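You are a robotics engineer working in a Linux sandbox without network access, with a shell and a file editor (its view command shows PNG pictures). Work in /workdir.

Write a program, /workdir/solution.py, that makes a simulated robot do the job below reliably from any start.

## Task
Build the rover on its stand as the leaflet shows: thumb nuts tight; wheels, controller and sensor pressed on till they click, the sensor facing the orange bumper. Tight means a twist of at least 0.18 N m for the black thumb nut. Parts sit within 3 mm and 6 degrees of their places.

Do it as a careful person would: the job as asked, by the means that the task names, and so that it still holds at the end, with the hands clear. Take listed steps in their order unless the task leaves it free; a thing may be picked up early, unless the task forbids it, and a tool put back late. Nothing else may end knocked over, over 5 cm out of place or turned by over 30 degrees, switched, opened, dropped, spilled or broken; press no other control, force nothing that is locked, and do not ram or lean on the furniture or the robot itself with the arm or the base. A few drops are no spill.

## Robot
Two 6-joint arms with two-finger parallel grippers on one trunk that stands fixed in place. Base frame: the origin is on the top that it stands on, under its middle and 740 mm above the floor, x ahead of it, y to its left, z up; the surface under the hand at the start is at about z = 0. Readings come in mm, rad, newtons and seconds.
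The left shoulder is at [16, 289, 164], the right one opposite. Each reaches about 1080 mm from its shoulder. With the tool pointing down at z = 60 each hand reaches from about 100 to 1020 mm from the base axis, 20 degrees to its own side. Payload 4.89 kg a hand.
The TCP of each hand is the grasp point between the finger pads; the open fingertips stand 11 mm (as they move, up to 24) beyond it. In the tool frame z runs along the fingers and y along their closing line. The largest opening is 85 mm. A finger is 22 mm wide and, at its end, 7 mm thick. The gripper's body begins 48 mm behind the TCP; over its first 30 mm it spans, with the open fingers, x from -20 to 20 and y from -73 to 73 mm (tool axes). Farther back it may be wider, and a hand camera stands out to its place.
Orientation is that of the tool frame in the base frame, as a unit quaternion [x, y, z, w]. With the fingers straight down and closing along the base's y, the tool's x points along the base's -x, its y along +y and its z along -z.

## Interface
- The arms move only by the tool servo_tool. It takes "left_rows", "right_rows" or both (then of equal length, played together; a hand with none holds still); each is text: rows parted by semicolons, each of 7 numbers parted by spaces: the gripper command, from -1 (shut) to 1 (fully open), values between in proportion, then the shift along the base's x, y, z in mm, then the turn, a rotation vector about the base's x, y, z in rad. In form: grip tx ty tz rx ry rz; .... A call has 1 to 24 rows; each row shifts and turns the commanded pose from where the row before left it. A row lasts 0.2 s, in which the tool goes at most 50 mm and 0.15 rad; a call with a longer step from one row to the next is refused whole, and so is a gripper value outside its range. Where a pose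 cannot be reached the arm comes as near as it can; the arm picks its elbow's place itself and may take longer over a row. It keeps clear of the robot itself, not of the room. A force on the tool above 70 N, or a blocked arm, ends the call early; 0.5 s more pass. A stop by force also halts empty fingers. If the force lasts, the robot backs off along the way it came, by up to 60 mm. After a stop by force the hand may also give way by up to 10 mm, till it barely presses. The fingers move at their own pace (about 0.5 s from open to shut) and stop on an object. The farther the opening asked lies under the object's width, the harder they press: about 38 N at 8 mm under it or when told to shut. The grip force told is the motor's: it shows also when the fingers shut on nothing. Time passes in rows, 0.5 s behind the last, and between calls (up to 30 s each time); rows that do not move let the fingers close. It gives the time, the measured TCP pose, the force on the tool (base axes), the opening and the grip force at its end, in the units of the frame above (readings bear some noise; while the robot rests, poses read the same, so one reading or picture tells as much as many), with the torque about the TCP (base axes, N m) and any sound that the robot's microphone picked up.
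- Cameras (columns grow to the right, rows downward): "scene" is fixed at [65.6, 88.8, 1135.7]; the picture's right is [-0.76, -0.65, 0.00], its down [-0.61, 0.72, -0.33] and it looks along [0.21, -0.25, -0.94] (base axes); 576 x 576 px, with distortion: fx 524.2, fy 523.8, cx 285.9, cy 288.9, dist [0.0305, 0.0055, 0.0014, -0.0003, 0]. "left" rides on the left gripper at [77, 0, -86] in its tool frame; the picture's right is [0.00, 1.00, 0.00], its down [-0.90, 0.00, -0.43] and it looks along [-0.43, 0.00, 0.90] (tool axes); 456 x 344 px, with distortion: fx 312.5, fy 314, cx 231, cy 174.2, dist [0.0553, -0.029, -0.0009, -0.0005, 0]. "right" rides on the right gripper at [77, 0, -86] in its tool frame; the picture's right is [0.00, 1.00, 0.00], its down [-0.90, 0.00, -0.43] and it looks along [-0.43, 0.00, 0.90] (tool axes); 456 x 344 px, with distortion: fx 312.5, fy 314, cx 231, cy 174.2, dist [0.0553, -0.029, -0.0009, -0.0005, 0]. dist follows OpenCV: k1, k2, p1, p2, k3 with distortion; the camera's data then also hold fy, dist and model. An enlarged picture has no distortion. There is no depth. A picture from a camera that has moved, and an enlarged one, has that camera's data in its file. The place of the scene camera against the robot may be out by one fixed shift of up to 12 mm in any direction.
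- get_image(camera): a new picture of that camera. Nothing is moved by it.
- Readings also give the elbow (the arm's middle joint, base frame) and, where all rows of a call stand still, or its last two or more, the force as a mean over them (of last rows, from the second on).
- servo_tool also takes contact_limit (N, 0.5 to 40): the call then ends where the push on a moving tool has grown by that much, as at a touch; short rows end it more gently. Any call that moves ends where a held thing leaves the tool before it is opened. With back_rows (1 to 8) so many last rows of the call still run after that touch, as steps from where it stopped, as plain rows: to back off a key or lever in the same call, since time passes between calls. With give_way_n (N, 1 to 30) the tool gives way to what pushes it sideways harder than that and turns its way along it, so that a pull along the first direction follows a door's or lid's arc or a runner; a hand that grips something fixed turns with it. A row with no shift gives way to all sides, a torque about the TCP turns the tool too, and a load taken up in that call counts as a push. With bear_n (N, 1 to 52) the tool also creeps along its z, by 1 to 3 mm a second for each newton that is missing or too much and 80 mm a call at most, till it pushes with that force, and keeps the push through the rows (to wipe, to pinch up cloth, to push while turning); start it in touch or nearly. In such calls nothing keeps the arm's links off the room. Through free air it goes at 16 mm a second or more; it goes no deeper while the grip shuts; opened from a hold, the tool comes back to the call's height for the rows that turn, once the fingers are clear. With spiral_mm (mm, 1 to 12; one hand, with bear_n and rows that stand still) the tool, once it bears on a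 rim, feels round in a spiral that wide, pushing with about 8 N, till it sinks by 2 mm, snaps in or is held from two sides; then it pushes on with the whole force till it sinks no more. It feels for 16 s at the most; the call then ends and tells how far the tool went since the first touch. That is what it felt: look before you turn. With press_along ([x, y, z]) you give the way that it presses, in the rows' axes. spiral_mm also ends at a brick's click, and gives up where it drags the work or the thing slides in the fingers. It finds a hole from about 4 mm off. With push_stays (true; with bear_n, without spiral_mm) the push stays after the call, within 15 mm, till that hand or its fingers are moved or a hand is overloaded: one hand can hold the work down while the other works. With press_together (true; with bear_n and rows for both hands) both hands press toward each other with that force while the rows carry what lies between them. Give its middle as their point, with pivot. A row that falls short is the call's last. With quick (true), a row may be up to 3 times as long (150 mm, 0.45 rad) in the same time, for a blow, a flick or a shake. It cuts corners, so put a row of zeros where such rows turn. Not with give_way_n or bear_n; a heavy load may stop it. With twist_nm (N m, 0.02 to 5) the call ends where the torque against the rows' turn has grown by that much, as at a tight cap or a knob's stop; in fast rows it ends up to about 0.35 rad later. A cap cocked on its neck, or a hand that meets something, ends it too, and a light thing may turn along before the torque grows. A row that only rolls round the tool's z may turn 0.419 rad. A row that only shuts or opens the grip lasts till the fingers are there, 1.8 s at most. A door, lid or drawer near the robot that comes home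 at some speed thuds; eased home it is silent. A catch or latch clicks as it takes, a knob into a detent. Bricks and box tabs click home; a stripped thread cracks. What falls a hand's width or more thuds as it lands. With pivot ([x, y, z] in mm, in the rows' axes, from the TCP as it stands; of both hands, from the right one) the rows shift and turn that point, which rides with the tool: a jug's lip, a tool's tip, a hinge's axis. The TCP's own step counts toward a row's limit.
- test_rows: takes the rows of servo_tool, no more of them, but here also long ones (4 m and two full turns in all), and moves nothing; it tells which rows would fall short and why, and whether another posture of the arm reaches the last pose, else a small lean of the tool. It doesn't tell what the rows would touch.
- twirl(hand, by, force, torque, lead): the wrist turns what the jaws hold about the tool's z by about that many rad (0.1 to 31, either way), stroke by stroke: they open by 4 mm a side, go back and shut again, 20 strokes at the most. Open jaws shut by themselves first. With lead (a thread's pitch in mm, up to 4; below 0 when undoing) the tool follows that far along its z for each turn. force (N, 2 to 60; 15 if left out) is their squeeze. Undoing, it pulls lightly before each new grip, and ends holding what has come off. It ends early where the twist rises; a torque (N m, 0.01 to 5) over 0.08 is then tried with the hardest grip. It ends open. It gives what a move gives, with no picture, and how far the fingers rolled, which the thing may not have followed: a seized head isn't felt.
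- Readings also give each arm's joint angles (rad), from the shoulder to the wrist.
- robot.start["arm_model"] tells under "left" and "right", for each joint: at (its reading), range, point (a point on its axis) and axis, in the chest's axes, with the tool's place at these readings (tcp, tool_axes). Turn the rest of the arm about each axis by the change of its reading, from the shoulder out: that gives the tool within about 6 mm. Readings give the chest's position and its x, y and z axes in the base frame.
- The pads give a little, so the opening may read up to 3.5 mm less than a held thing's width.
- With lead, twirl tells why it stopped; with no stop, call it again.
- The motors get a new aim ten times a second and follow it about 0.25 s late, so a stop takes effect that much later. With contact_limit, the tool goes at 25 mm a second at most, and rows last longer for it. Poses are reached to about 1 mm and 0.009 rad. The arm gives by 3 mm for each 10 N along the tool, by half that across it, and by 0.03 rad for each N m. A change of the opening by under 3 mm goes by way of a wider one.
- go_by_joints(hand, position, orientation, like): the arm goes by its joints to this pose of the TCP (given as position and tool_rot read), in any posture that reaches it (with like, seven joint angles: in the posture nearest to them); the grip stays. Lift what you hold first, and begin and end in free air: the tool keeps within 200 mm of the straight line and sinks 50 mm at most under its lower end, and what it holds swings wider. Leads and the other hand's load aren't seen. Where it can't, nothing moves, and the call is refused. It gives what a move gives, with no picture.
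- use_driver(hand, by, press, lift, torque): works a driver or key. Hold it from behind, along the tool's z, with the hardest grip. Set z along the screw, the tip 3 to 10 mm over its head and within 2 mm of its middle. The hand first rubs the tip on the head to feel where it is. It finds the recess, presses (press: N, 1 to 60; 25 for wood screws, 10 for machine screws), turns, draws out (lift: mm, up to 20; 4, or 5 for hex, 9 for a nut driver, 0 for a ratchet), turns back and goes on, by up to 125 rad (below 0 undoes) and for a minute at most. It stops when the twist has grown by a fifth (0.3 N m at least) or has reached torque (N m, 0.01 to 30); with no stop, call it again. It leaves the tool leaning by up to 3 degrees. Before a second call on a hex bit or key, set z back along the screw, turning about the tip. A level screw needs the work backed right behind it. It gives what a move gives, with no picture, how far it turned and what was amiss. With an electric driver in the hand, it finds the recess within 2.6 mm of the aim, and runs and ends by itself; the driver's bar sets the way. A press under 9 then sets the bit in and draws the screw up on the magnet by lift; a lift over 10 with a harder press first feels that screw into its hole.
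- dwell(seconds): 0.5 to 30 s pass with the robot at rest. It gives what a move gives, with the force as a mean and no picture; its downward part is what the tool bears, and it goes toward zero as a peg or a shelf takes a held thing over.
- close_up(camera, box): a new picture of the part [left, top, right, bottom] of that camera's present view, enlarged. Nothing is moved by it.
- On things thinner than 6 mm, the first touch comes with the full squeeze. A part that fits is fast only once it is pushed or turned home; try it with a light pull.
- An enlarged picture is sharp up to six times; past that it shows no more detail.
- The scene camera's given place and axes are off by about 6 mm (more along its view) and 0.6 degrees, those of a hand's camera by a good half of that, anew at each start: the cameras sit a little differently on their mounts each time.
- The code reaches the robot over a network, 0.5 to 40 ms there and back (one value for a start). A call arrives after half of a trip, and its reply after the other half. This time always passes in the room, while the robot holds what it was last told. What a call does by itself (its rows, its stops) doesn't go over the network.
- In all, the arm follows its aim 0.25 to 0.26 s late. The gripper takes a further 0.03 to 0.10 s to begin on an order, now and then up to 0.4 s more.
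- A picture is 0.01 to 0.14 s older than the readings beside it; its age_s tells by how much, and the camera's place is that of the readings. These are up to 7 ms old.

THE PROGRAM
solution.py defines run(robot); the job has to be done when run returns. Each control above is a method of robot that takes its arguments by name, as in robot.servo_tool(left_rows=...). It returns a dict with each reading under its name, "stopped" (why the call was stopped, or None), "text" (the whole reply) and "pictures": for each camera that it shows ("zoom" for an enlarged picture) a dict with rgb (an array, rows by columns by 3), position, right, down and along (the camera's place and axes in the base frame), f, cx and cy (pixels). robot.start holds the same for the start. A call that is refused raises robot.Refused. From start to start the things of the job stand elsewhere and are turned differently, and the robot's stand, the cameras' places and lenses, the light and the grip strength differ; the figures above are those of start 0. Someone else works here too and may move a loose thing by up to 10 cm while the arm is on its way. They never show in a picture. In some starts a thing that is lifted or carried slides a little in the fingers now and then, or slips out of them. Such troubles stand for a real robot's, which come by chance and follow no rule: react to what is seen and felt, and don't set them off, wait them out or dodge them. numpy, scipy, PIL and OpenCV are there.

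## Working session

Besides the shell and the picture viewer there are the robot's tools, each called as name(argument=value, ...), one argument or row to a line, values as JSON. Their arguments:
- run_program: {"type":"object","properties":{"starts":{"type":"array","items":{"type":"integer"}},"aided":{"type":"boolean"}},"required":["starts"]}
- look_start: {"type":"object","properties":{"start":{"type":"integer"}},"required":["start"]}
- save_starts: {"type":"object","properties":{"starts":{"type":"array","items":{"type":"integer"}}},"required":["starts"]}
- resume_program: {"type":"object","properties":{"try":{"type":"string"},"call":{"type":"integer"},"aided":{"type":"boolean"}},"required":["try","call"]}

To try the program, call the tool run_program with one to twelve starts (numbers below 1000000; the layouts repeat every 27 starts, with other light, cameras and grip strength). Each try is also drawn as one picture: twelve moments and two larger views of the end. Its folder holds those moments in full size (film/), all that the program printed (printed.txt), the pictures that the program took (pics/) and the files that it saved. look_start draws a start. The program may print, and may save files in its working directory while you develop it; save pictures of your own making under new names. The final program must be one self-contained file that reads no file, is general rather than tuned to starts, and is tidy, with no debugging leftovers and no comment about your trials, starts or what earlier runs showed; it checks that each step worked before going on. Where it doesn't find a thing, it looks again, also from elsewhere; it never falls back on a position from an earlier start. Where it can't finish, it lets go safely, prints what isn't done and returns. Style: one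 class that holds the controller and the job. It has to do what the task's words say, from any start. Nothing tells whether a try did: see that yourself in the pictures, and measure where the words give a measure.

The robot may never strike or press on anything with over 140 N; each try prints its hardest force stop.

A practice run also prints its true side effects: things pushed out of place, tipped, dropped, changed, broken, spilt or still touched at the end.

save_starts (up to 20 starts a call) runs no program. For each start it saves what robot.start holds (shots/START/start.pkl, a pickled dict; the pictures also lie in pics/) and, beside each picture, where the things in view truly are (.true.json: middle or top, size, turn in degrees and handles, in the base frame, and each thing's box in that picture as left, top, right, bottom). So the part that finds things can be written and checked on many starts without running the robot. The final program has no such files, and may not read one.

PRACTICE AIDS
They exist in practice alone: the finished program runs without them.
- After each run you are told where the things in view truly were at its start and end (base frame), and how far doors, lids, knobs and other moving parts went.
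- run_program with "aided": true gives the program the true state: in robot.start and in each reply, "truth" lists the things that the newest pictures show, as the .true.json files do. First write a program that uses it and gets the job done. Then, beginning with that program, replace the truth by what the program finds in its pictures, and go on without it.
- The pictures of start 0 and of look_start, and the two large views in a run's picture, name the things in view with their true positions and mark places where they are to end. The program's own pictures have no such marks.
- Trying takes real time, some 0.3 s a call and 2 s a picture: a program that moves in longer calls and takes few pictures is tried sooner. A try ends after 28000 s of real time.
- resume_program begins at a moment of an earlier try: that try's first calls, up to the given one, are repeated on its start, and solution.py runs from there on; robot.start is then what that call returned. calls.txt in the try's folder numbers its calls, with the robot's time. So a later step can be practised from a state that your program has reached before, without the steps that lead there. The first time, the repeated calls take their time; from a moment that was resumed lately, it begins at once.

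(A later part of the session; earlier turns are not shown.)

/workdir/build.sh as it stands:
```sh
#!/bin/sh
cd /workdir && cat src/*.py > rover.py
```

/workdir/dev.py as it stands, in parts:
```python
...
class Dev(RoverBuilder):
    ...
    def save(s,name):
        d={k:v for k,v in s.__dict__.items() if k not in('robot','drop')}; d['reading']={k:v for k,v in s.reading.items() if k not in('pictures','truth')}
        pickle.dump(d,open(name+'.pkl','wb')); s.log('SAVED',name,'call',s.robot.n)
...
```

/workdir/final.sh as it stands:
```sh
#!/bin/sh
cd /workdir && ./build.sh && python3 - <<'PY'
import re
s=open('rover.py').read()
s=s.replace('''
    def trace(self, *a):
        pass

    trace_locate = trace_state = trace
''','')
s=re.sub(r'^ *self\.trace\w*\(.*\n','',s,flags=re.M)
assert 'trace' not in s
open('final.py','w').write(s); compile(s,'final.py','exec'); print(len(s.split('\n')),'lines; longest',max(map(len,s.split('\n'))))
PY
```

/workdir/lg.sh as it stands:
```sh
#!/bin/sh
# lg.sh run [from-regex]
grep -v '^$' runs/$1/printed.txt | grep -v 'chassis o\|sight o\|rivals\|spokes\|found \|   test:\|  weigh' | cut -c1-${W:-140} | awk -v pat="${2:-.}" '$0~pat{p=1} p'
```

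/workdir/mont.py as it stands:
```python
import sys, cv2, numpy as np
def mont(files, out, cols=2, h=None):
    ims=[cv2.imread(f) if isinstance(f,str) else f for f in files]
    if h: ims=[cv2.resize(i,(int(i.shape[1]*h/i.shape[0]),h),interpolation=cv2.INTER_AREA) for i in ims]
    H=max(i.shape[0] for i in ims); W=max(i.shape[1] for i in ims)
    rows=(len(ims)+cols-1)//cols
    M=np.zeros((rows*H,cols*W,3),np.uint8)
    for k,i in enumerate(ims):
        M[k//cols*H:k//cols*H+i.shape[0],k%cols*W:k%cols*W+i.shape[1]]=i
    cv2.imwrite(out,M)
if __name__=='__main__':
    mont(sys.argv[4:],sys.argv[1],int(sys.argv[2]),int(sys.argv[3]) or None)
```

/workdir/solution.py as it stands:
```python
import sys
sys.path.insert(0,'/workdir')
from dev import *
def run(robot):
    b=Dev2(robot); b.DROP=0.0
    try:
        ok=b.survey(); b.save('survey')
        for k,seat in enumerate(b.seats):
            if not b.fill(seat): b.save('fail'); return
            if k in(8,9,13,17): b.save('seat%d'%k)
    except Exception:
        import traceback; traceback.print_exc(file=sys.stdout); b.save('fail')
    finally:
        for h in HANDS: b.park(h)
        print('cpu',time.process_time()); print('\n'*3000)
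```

View /workdir/runs/033_start22/film.png

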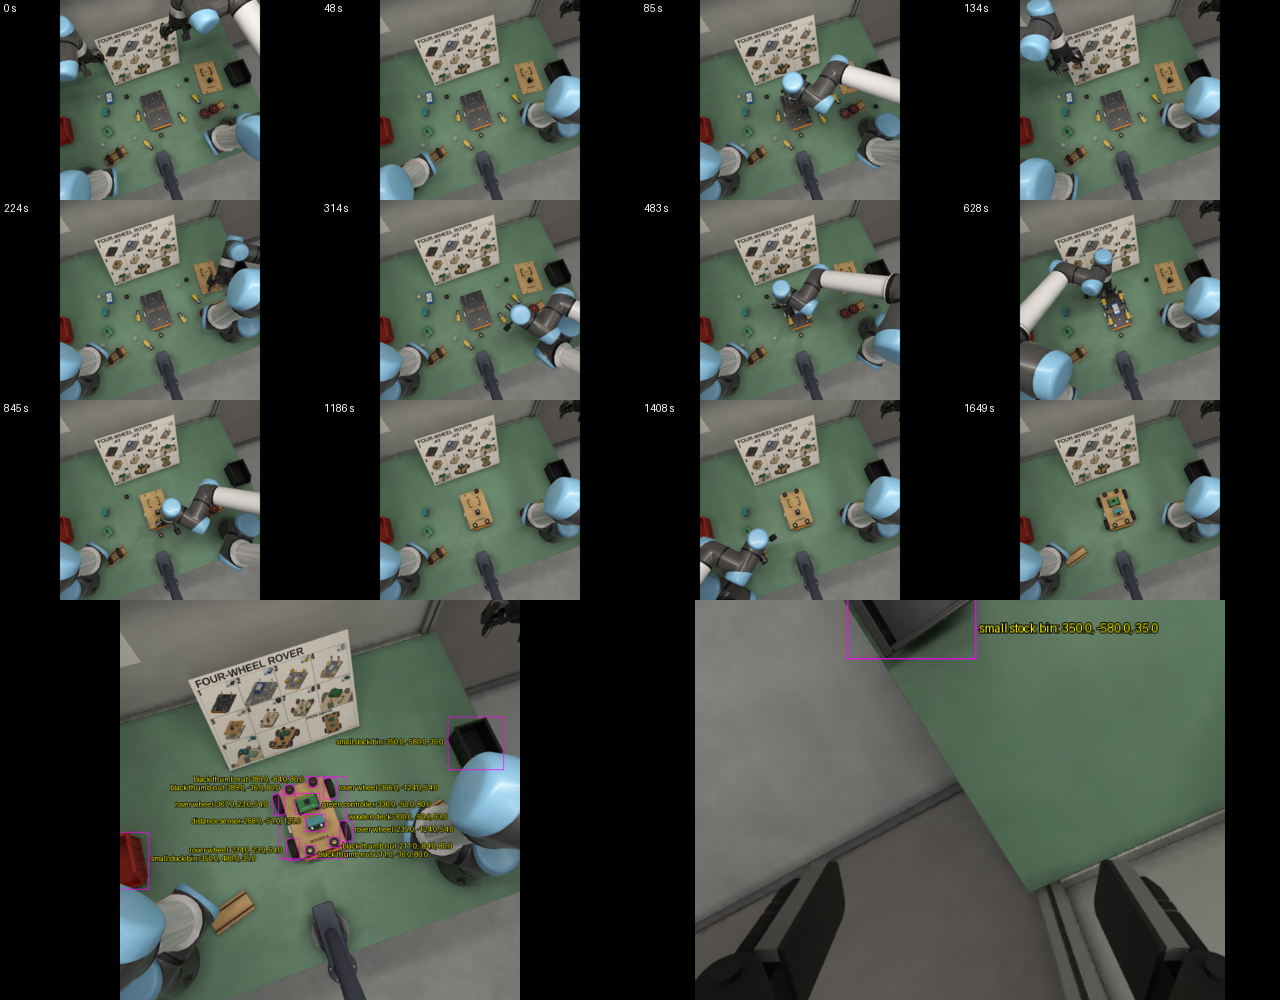

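```bash
cd /workdir && ./lg.sh 033_start22 | grep 'SEARCH\|PLAN\|FORCED\|stop\|locate\|not where\|SHORT\|DONE' | cut -c1-150; echo; ./lg.sh 033_start49 | grep 'SEARCH\|PLAN wheel\|FORCED\|stop\|locate\|not where\|SHORT' | cut -c1-150; echo; ./lg.sh 033_start115 | grep 'SEARCH\|FORCED\|locate\|not where\|SHORT' | cut -c1-150; echo;  ./lg.sh 033_start17 | grep 'SEARCH\|FORCED\|locate\|not where\|SHORT' | cut -c1-150
```

```text
[109] SEARCH wheel None
[173]   locate wheel o1 [ 564.65  -28.33   37.51   34.53 -115.11   22.81] up [ 0.88 -0.03 -0.48] a0.34 s1.00 -225
[225]   locate wheel o4 [ 202.32 -366.96   21.29   -0.21    0.09  165.34] up [-0.  0.  1.] a0.98 s1.00 603
[225] SEARCH wheel None
[293]   locate wheel o7 [ 552.55  -31.08   26.62  -24.17 -117.26  -13.8 ] up [ 0.87 -0.   -0.49] a0.40 s1.00 -118
[325]   locate wheel o10 [ 194.01 -309.57   16.4   -13.61  -11.06   10.05] up [ 0.17 -0.25  0.95] a0.98 s1.00 565
[333] PLAN battery left cost 0.6 from [461. 182.   9.] lean 0 0 roll 6 48 tcp [-0.   0.  16.5] w 37 51 45
[366] DONE battery
[371] PLAN motor right cost 0.7 from [ 214. -176.   11.] lean 0 0 roll -16 -36 tcp [-17.5   0.   17.7] w 18.7 32.7 26.7
[398] DONE front left motor
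[398] PLAN motor right cost 2.4 from [304.  56.  11.] lean 0 0 roll -58 -47 tcp [-17.5   0.  -21.7] w 18.7 32.7 26.7
[426] DONE front right motor
[426] PLAN motor right cost 2.7 from [ 289. -296.   11.] lean 15 15 roll 20 -27 tcp [-12.9   0.  -17.1] w 18.7 32.7 26.7
[459] DONE rear left motor
[459] PLAN motor right cost 2.8 from [130.  52.  11.] lean 0 0 roll 140 138 tcp [-17.5   0.   17.7] w 18.7 32.7 26.7
[494] DONE rear right motor
[494] PLAN spacer right cost 2.1 from [189. 110.  11.] lean 0 0 roll -7 -74 tcp [-0.  -0.  25.8] w 15 29 23
[532] DONE front left spacer
[532] PLAN spacer right cost 2.0 from [ 402. -224.   11.] lean 0 0 roll 2 -21 tcp [-0.  -0.  25.8] w 15 29 23
[569] DONE front right spacer
[575] PLAN spacer left cost 0.6 from [485. 239.  11.] lean 0 0 roll 5 74 tcp [-0.   0.  17.8] w 15 29 23
[606] DONE rear left spacer
[606] PLAN spacer left cost 2.1 from [212. 284.  11.] lean 15 15 roll -41 8 tcp [ 3.3 -3.3 17.2] w 15 29 23
[641] DONE rear right spacer
[646] PLAN deck right cost 0.7 from [ 398. -417.    2.] lean 0 0 roll 109 48 tcp [-27.    0.   35.6] w 22 36 30
[679] DONE deck
[679] PLAN nut right cost 0.0 from [ 421. -286.    9.] lean 0 0 roll 3 1 tcp [-0.  -0.  20.3] w 26 40 34
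[704] FORCED OFFSET [-0.24 -2.66  0.  ]
   #757 stop: the twist at the wrist rose to the torque asked for
[848] DONE front left thumb nut
[848] PLAN nut right cost 0.0 from [436.  87.   9.] lean 0 0 roll -0 -6 tcp [-0.  -0.  20.3] w 26 40 34
   #804 stop: the twist at the wrist rose to the torque asked for
[1011] DONE front right thumb nut
[1011] PLAN nut right cost 1.5 from [158. -32.   9.] lean 0 0 roll -40 1 tcp [-0.  -0.  20.3] w 26 40 34
   #861 stop: the twist at the wrist rose to the torque asked for
[1182] DONE rear left thumb nut
[1186] PLAN nut right cost 12.2 from [ 175. -497.    9.] lean 30 30 roll 53 44 tcp [10.6 -0.  21.4] w 26 40 34
[1216] PLAN nut right cost 0.0 from [ 390. -460.    9.] lean 0 0 roll -30 -6 tcp [ 0.   0.  20.3] w 26 40 34
[1248] FORCED OFFSET [-1.8  -2.61  0.  ]
   #968 stop: the twist at the wrist rose to the torque asked for
[1390] DONE rear right thumb nut
[1402] PLAN wheel left cost 4.2 from [142. 208.  34.] lean 15 15 roll 148 -34 tcp [18.3 -0.   6.4] w 56 70 64
[1444] DONE front left wheel
[1454] PLAN wheel right cost 5.7 from [ 202. -367.   21.] lean 45 60 roll 52 -124 tcp [ 0.  -5.3  8.8] w 56 70 64
[1493] DONE front right wheel
[1493] PLAN wheel right cost 4.0 from [ 194. -310.   16.] lean 59 15 roll -11 74 tcp [10.4 -6.   6.7] w 56 70 64
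[1530] DONE rear left wheel
[1542] PLAN wheel left cost 10.0 from [125. 266.  34.] lean 33 33 roll -46 -52 tcp [17.8  4.8  1.5] w 56 70 64
   #1120 stop: stopped in row 1 (left hand): it sank and bears again, or is held from two sides; the commanded pose is now th
[1579] DONE rear right wheel
[1579] PLAN controller left cost 1.0 from [275. 243.   8.] lean 0 0 roll 35 -45 tcp [-0.   0.  20.3] w 40 54 48
[1612] DONE controller
[1612] PLAN sensor left cost 0.1 from [384. 226.  14.] lean 0 0 roll -5 -39 tcp [ 4.2  0.  18. ] w 30.4 44.4 38.4
[1644] DONE sensor

[111] SEARCH wheel None
[189]   locate wheel o1 [564.54 -39.19  39.9   69.89 -69.6   69.57] up [ 1.   -0.   -0.01] a0.28 s1.00 -307
[214]   locate wheel o4 [ 194.72 -308.99   16.68    5.63  -20.73 -119.81] up [0.08 0.3  0.95] a0.96 s1.00 604
[214] SEARCH wheel None
[283]   locate wheel o7 [561.19 -45.48  30.44  67.75 -62.66  98.75] up [ 0.95 -0.23  0.2 ] a0.34 s1.00 -210
[322]   locate wheel o10 [ 202.63 -366.66   20.46    0.05    0.05  -22.57] up [-0.  0.  1.] a0.93 s1.00 547
[322] SEARCH nut None
[361]   locate nut o13 [ 174.15 -496.25    7.55   -2.24   -0.27  -58.5 ] up [ 0.02 -0.03  1.  ] a0.87 s1.00 246
   #783 stop: the twist at the wrist rose to the torque asked for
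[905] FORCED OFFSET [1.71 1.68 0.  ]
   #814 stop: stopped in row 2 (right hand): the force on the tool changed by as much as was asked; the commanded pose now l
   #832 stop: the twist at the wrist rose to the torque asked for
   #880 stop: the twist at the wrist rose to the torque asked for
[1264] FORCED OFFSET [ 1.19 -1.83  0.  ]
   #964 stop: the twist at the wrist rose to the torque asked for
[1418] PLAN wheel left cost 4.1 from [142. 209.  34.] lean 15 15 roll 148 -35 tcp [18.3 -0.   6.4] w 56 70 64
[1471] PLAN wheel right cost 5.9 from [ 203. -367.   20.] lean 45 60 roll 48 -124 tcp [0.  5.3 8.8] w 56 70 64
[1506] PLAN wheel right cost 4.0 from [ 195. -309.   17.] lean 60 15 roll -11 74 tcp [-3.1 11.6  6.7] w 56 70 64
[1555] PLAN wheel left cost 9.7 from [125. 267.  34.] lean 33 33 roll -46 -52 tcp [17.8  4.8  1.5] w 56 70 64
   #1156 stop: stopped in row 1 (left hand): it sank and bears again, or is held from two sides; the commanded pose is now th

A motor is not where it should be; looking for it.
[315] SEARCH motor [346.18   1.38  54.39]
[330]   locate motor o23 [347.23   1.72  59.57   1.29 -12.06   0.04] up [0.21 0.02 0.98] a0.83 s1.00 289
A nut is not where it should be; looking for it.
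[550] SEARCH nut [ 416.75 -257.17    9.04]
[565]   locate nut o51 [ 354.12 -315.69    8.35   -0.36   -0.46   40.85] up [ 0.01 -0.01  1.  ] a0.97 s1.00 313
   #915 SHORT: right hand out of reach, approached as far as the arm can: row 2 (row 2: the arm would meet the robot's body; short by 3.0 mm

[108] SEARCH wheel None
[197]   locate wheel o1 [ 176.14 -372.39   31.61   18.38  -44.41   84.7 ] up [ 0.64 -0.26  0.73] a0.95 s0.97 522
A wheel is not where it should be; looking for it.
[1413] SEARCH wheel [ 176.14 -372.39   31.61]
[1427]   locate wheel o77 [ 181.43 -365.73   19.16    0.78   -9.42   -1.67] up [0.16 0.02 0.99] a0.98 s1.00 601
```

```bash
cd /workdir && ./lg.sh 033_start115 | sed -n 1,60p | cut -c1-170
```

```text
[33] cal left True [ 0.49  0.1  -0.91  0.04  0.06 -0.  ] [299.56 -49.57  44.22  -0.     0.     0.01]
[103] cal right True [-1.61 -0.54 -9.99  0.15 -0.29 -0.06] [300.79 -49.16  43.39  -0.    -0.    -0.04]
[122] SAVED survey call 132
[126] PLAN battery left cost 4.4 from [309. 370.   9.] lean 0 0 roll 39 48 tcp [-0.   0.  20.5] w 37 51 45
[144]   grip o2 a0.90 s0.87 [0.23 0.06 0.03] [ 0.01  0.01 -0.19]
[149]    in gap -0.2 [ 1.4 -0.4 30.7] F [-1.0, 1.3, 7.1] T [0.12, -0.01, -0.01] o 36.6 29.2
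[154]   seat o4 a0.90 s1.00 [ 0.13 -0.25  0.24] [-0.35  0.35 -0.22]
[154] DONE battery
[154] PLAN motor left cost 0.7 from [141. 110.  11.] lean 0 0 roll -100 54 tcp [-17.5   0.   17.7] w 18.7 32.7 26.7
[179]   grip o6 a0.92 s0.93 [-0.1   0.15 -0.12] [-0.01 -0.24  0.21]
[185]    in gap -0.3 [-27.5 -50.6  27.9] F [-0.9, 0.6, 5.5] T [0.0, 0.07, -0.01] o 18.8 28.8
[189]   seat o8 a0.96 s1.00 [-0.33  0.22  0.18] [ 0.14 -0.21  0.04]
[189] DONE front left motor
[189] PLAN motor left cost 3.3 from [142. -42.  11.] lean 15 15 roll 104 54 tcp [-12.9   0.  -17.1] w 18.7 32.7 26.7
[205]   grip o10 a0.89 s0.93 [ 0.06  0.08 -0.12] [-0.04 -0.53  0.08]
[215]    in gap -0.5 [-31.3  50.1  27.3] F [0.5, 0.2, 4.3] T [-0.02, 0.05, 0.02] o 18.8 29.2
[219]   seat o12 a0.95 s1.00 [-0.55 -0.6   0.76] [ 0.01 -0.21 -0.  ]
[219] DONE front right motor
[224] PLAN motor right cost 3.0 from [ 253. -256.   11.] lean 15 15 roll -11 -27 tcp [-12.9   0.  -17.1] w 18.7 32.7 26.7
[239]   grip o14 a0.91 s0.52 [-0.8   0.07 -0.02] [0.03 0.01 0.01]
[246]    in gap 1.9 [ 30.7 -51.4  30.6] F [-0.3, 0.4, 1.4] T [-0.01, -0.01, -0.03] o 18.7 28.9
[250]   seat o16 a0.87 s1.00 [ 0.47 -0.3   0.93] [-0.14 -0.99 -0.12]
[250] DONE rear left motor
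[250] PLAN motor right cost 2.7 from [ 211. -137.   11.] lean 15 15 roll 83 -51 tcp [ 0.   3.1 11.7] w 63 77 71
[272]   grip o18 a0.89 s0.88 [-0.04  0.32  0.14] [-0.04  0.06  0.34]
[278] PLAN motor right cost 0.9 from [ 330. -230.   11.] lean 0 0 roll 51 -42 tcp [-17.5   0.   17.7] w 18.7 32.7 26.7
[300]   grip o20 a0.82 s0.67 [0.81 0.36 0.12] [ 0.    0.16 -0.15]
[310]    in gap 2.3 [26.7 50.  30.7] F [0.6, 0.2, 0.5] T [0.04, -0.01, 0.02] o 18.5 28.6
[314]   seat o22 a0.60 s1.00 [0.23 0.03 1.28] [ 0.46 -0.32 -0.43]
A motor is not where it should be; looking for it.
[315] SEARCH motor [346.18   1.38  54.39]
[330]   locate motor o23 [347.23   1.72  59.57   1.29 -12.06   0.04] up [0.21 0.02 0.98] a0.83 s1.00 289
[330] PLAN motor right cost 2.4 from [347.   2.  60.] lean 12 0 roll -46 -42 tcp [-17.5   0.   17.7] w 18.7 32.7 26.7
[348]   grip o27 a0.83 s0.75 [-0.18 -0.03 -0.04] [0.02 0.09 0.28]
[355]    in gap 1.7 [25.9 50.7 30.6] F [0.4, -0.1, 0.2] T [0.0, -0.02, 0.0] o 18.9 28.6
[359]   seat o29 a0.88 s1.00 [-0.01  0.82  0.66] [ 0.07 -0.75  0.03]
[359] DONE rear right motor
[368] PLAN spacer left cost 2.3 from [377. 257.  11.] lean 0 0 roll 2 29 tcp [-0.   0.  25.8] w 15 29 23
[387]   grip o31 a0.92 s0.78 [0.02 0.04 0.04] [-0.03 -0.33 -0.  ]
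[396]    in gap -0.1 [-88.  -34.   36.6] F [-1.0, 1.8, 7.6] T [0.0, 0.01, -0.03] o 14.6 28.4
[401]   seat o33 a0.95 s0.96 [0.16 0.46 0.13] [-0.25 -0.47 -0.  ]
[401] DONE front left spacer
[401] PLAN spacer left cost 2.2 from [241. 182.  11.] lean 0 0 roll 6 84 tcp [-0.   0.  25.8] w 15 29 23
[418]   grip o35 a0.92 s0.81 [-0.24 -0.06  0.01] [ 0.03 -0.28 -0.  ]
[426]    in gap -0.4 [-88.8  34.   38. ] F [-0.9, 1.0, 8.1] T [0.07, 0.0, 0.03] o 14.7 29.2
[430]   seat o37 a0.98 s0.96 [-0.32  0.06  0.3 ] [ 0.19 -0.41 -0.  ]
[430] DONE front right spacer
[430] PLAN spacer left cost 0.3 from [439. 204.  11.] lean 0 0 roll 5 74 tcp [-0.   0.  17.8] w 15 29 23
[449]   grip o39 a0.84 s0.62 [-0.03  0.07  0.02] [ 0.01 -0.13  0.  ]
[455]    in gap -0.6 [ 89.2 -35.2  28.3] F [-0.7, 0.3, 3.3] T [0.03, -0.01, -0.01] o 14.2 28.3
[459]   seat o41 a0.96 s0.89 [-0.36 -0.86  0.19] [ 0.24 -0.36 -0.  ]
[459] DONE rear left spacer
[459] PLAN spacer left cost 5.6 from [ 78. -19.  11.] lean 45 45 roll 22 -27 tcp [15.8 -9.1 18.2] w 15 29 23
[482]   grip o43 a0.93 s0.96 [-0.75  0.04 -0.07] [-0.02 -0.26 -0.21]
[490]    in gap -0.7 [93.3 16.6 29.8] F [-2.1, 1.0, 9.2] T [0.16, 0.02, -0.01] o 15.0 28.7
[494]   seat o45 a0.98 s0.96 [-0.47 -0.05  0.34] [0.41 0.02 0.  ]
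[494] DONE rear right spacer
[494] SAVED seat8 call 483
[500] PLAN deck right cost 0.8 from [ 436. -385.    2.] lean 0 0 roll 126 48 tcp [-27.    0.   35.6] w 22 36 30
[519]   grip o47 a0.81 s0.53 [-0.4  -0.15  1.01] [ 0.36 -0.51  0.41]
```

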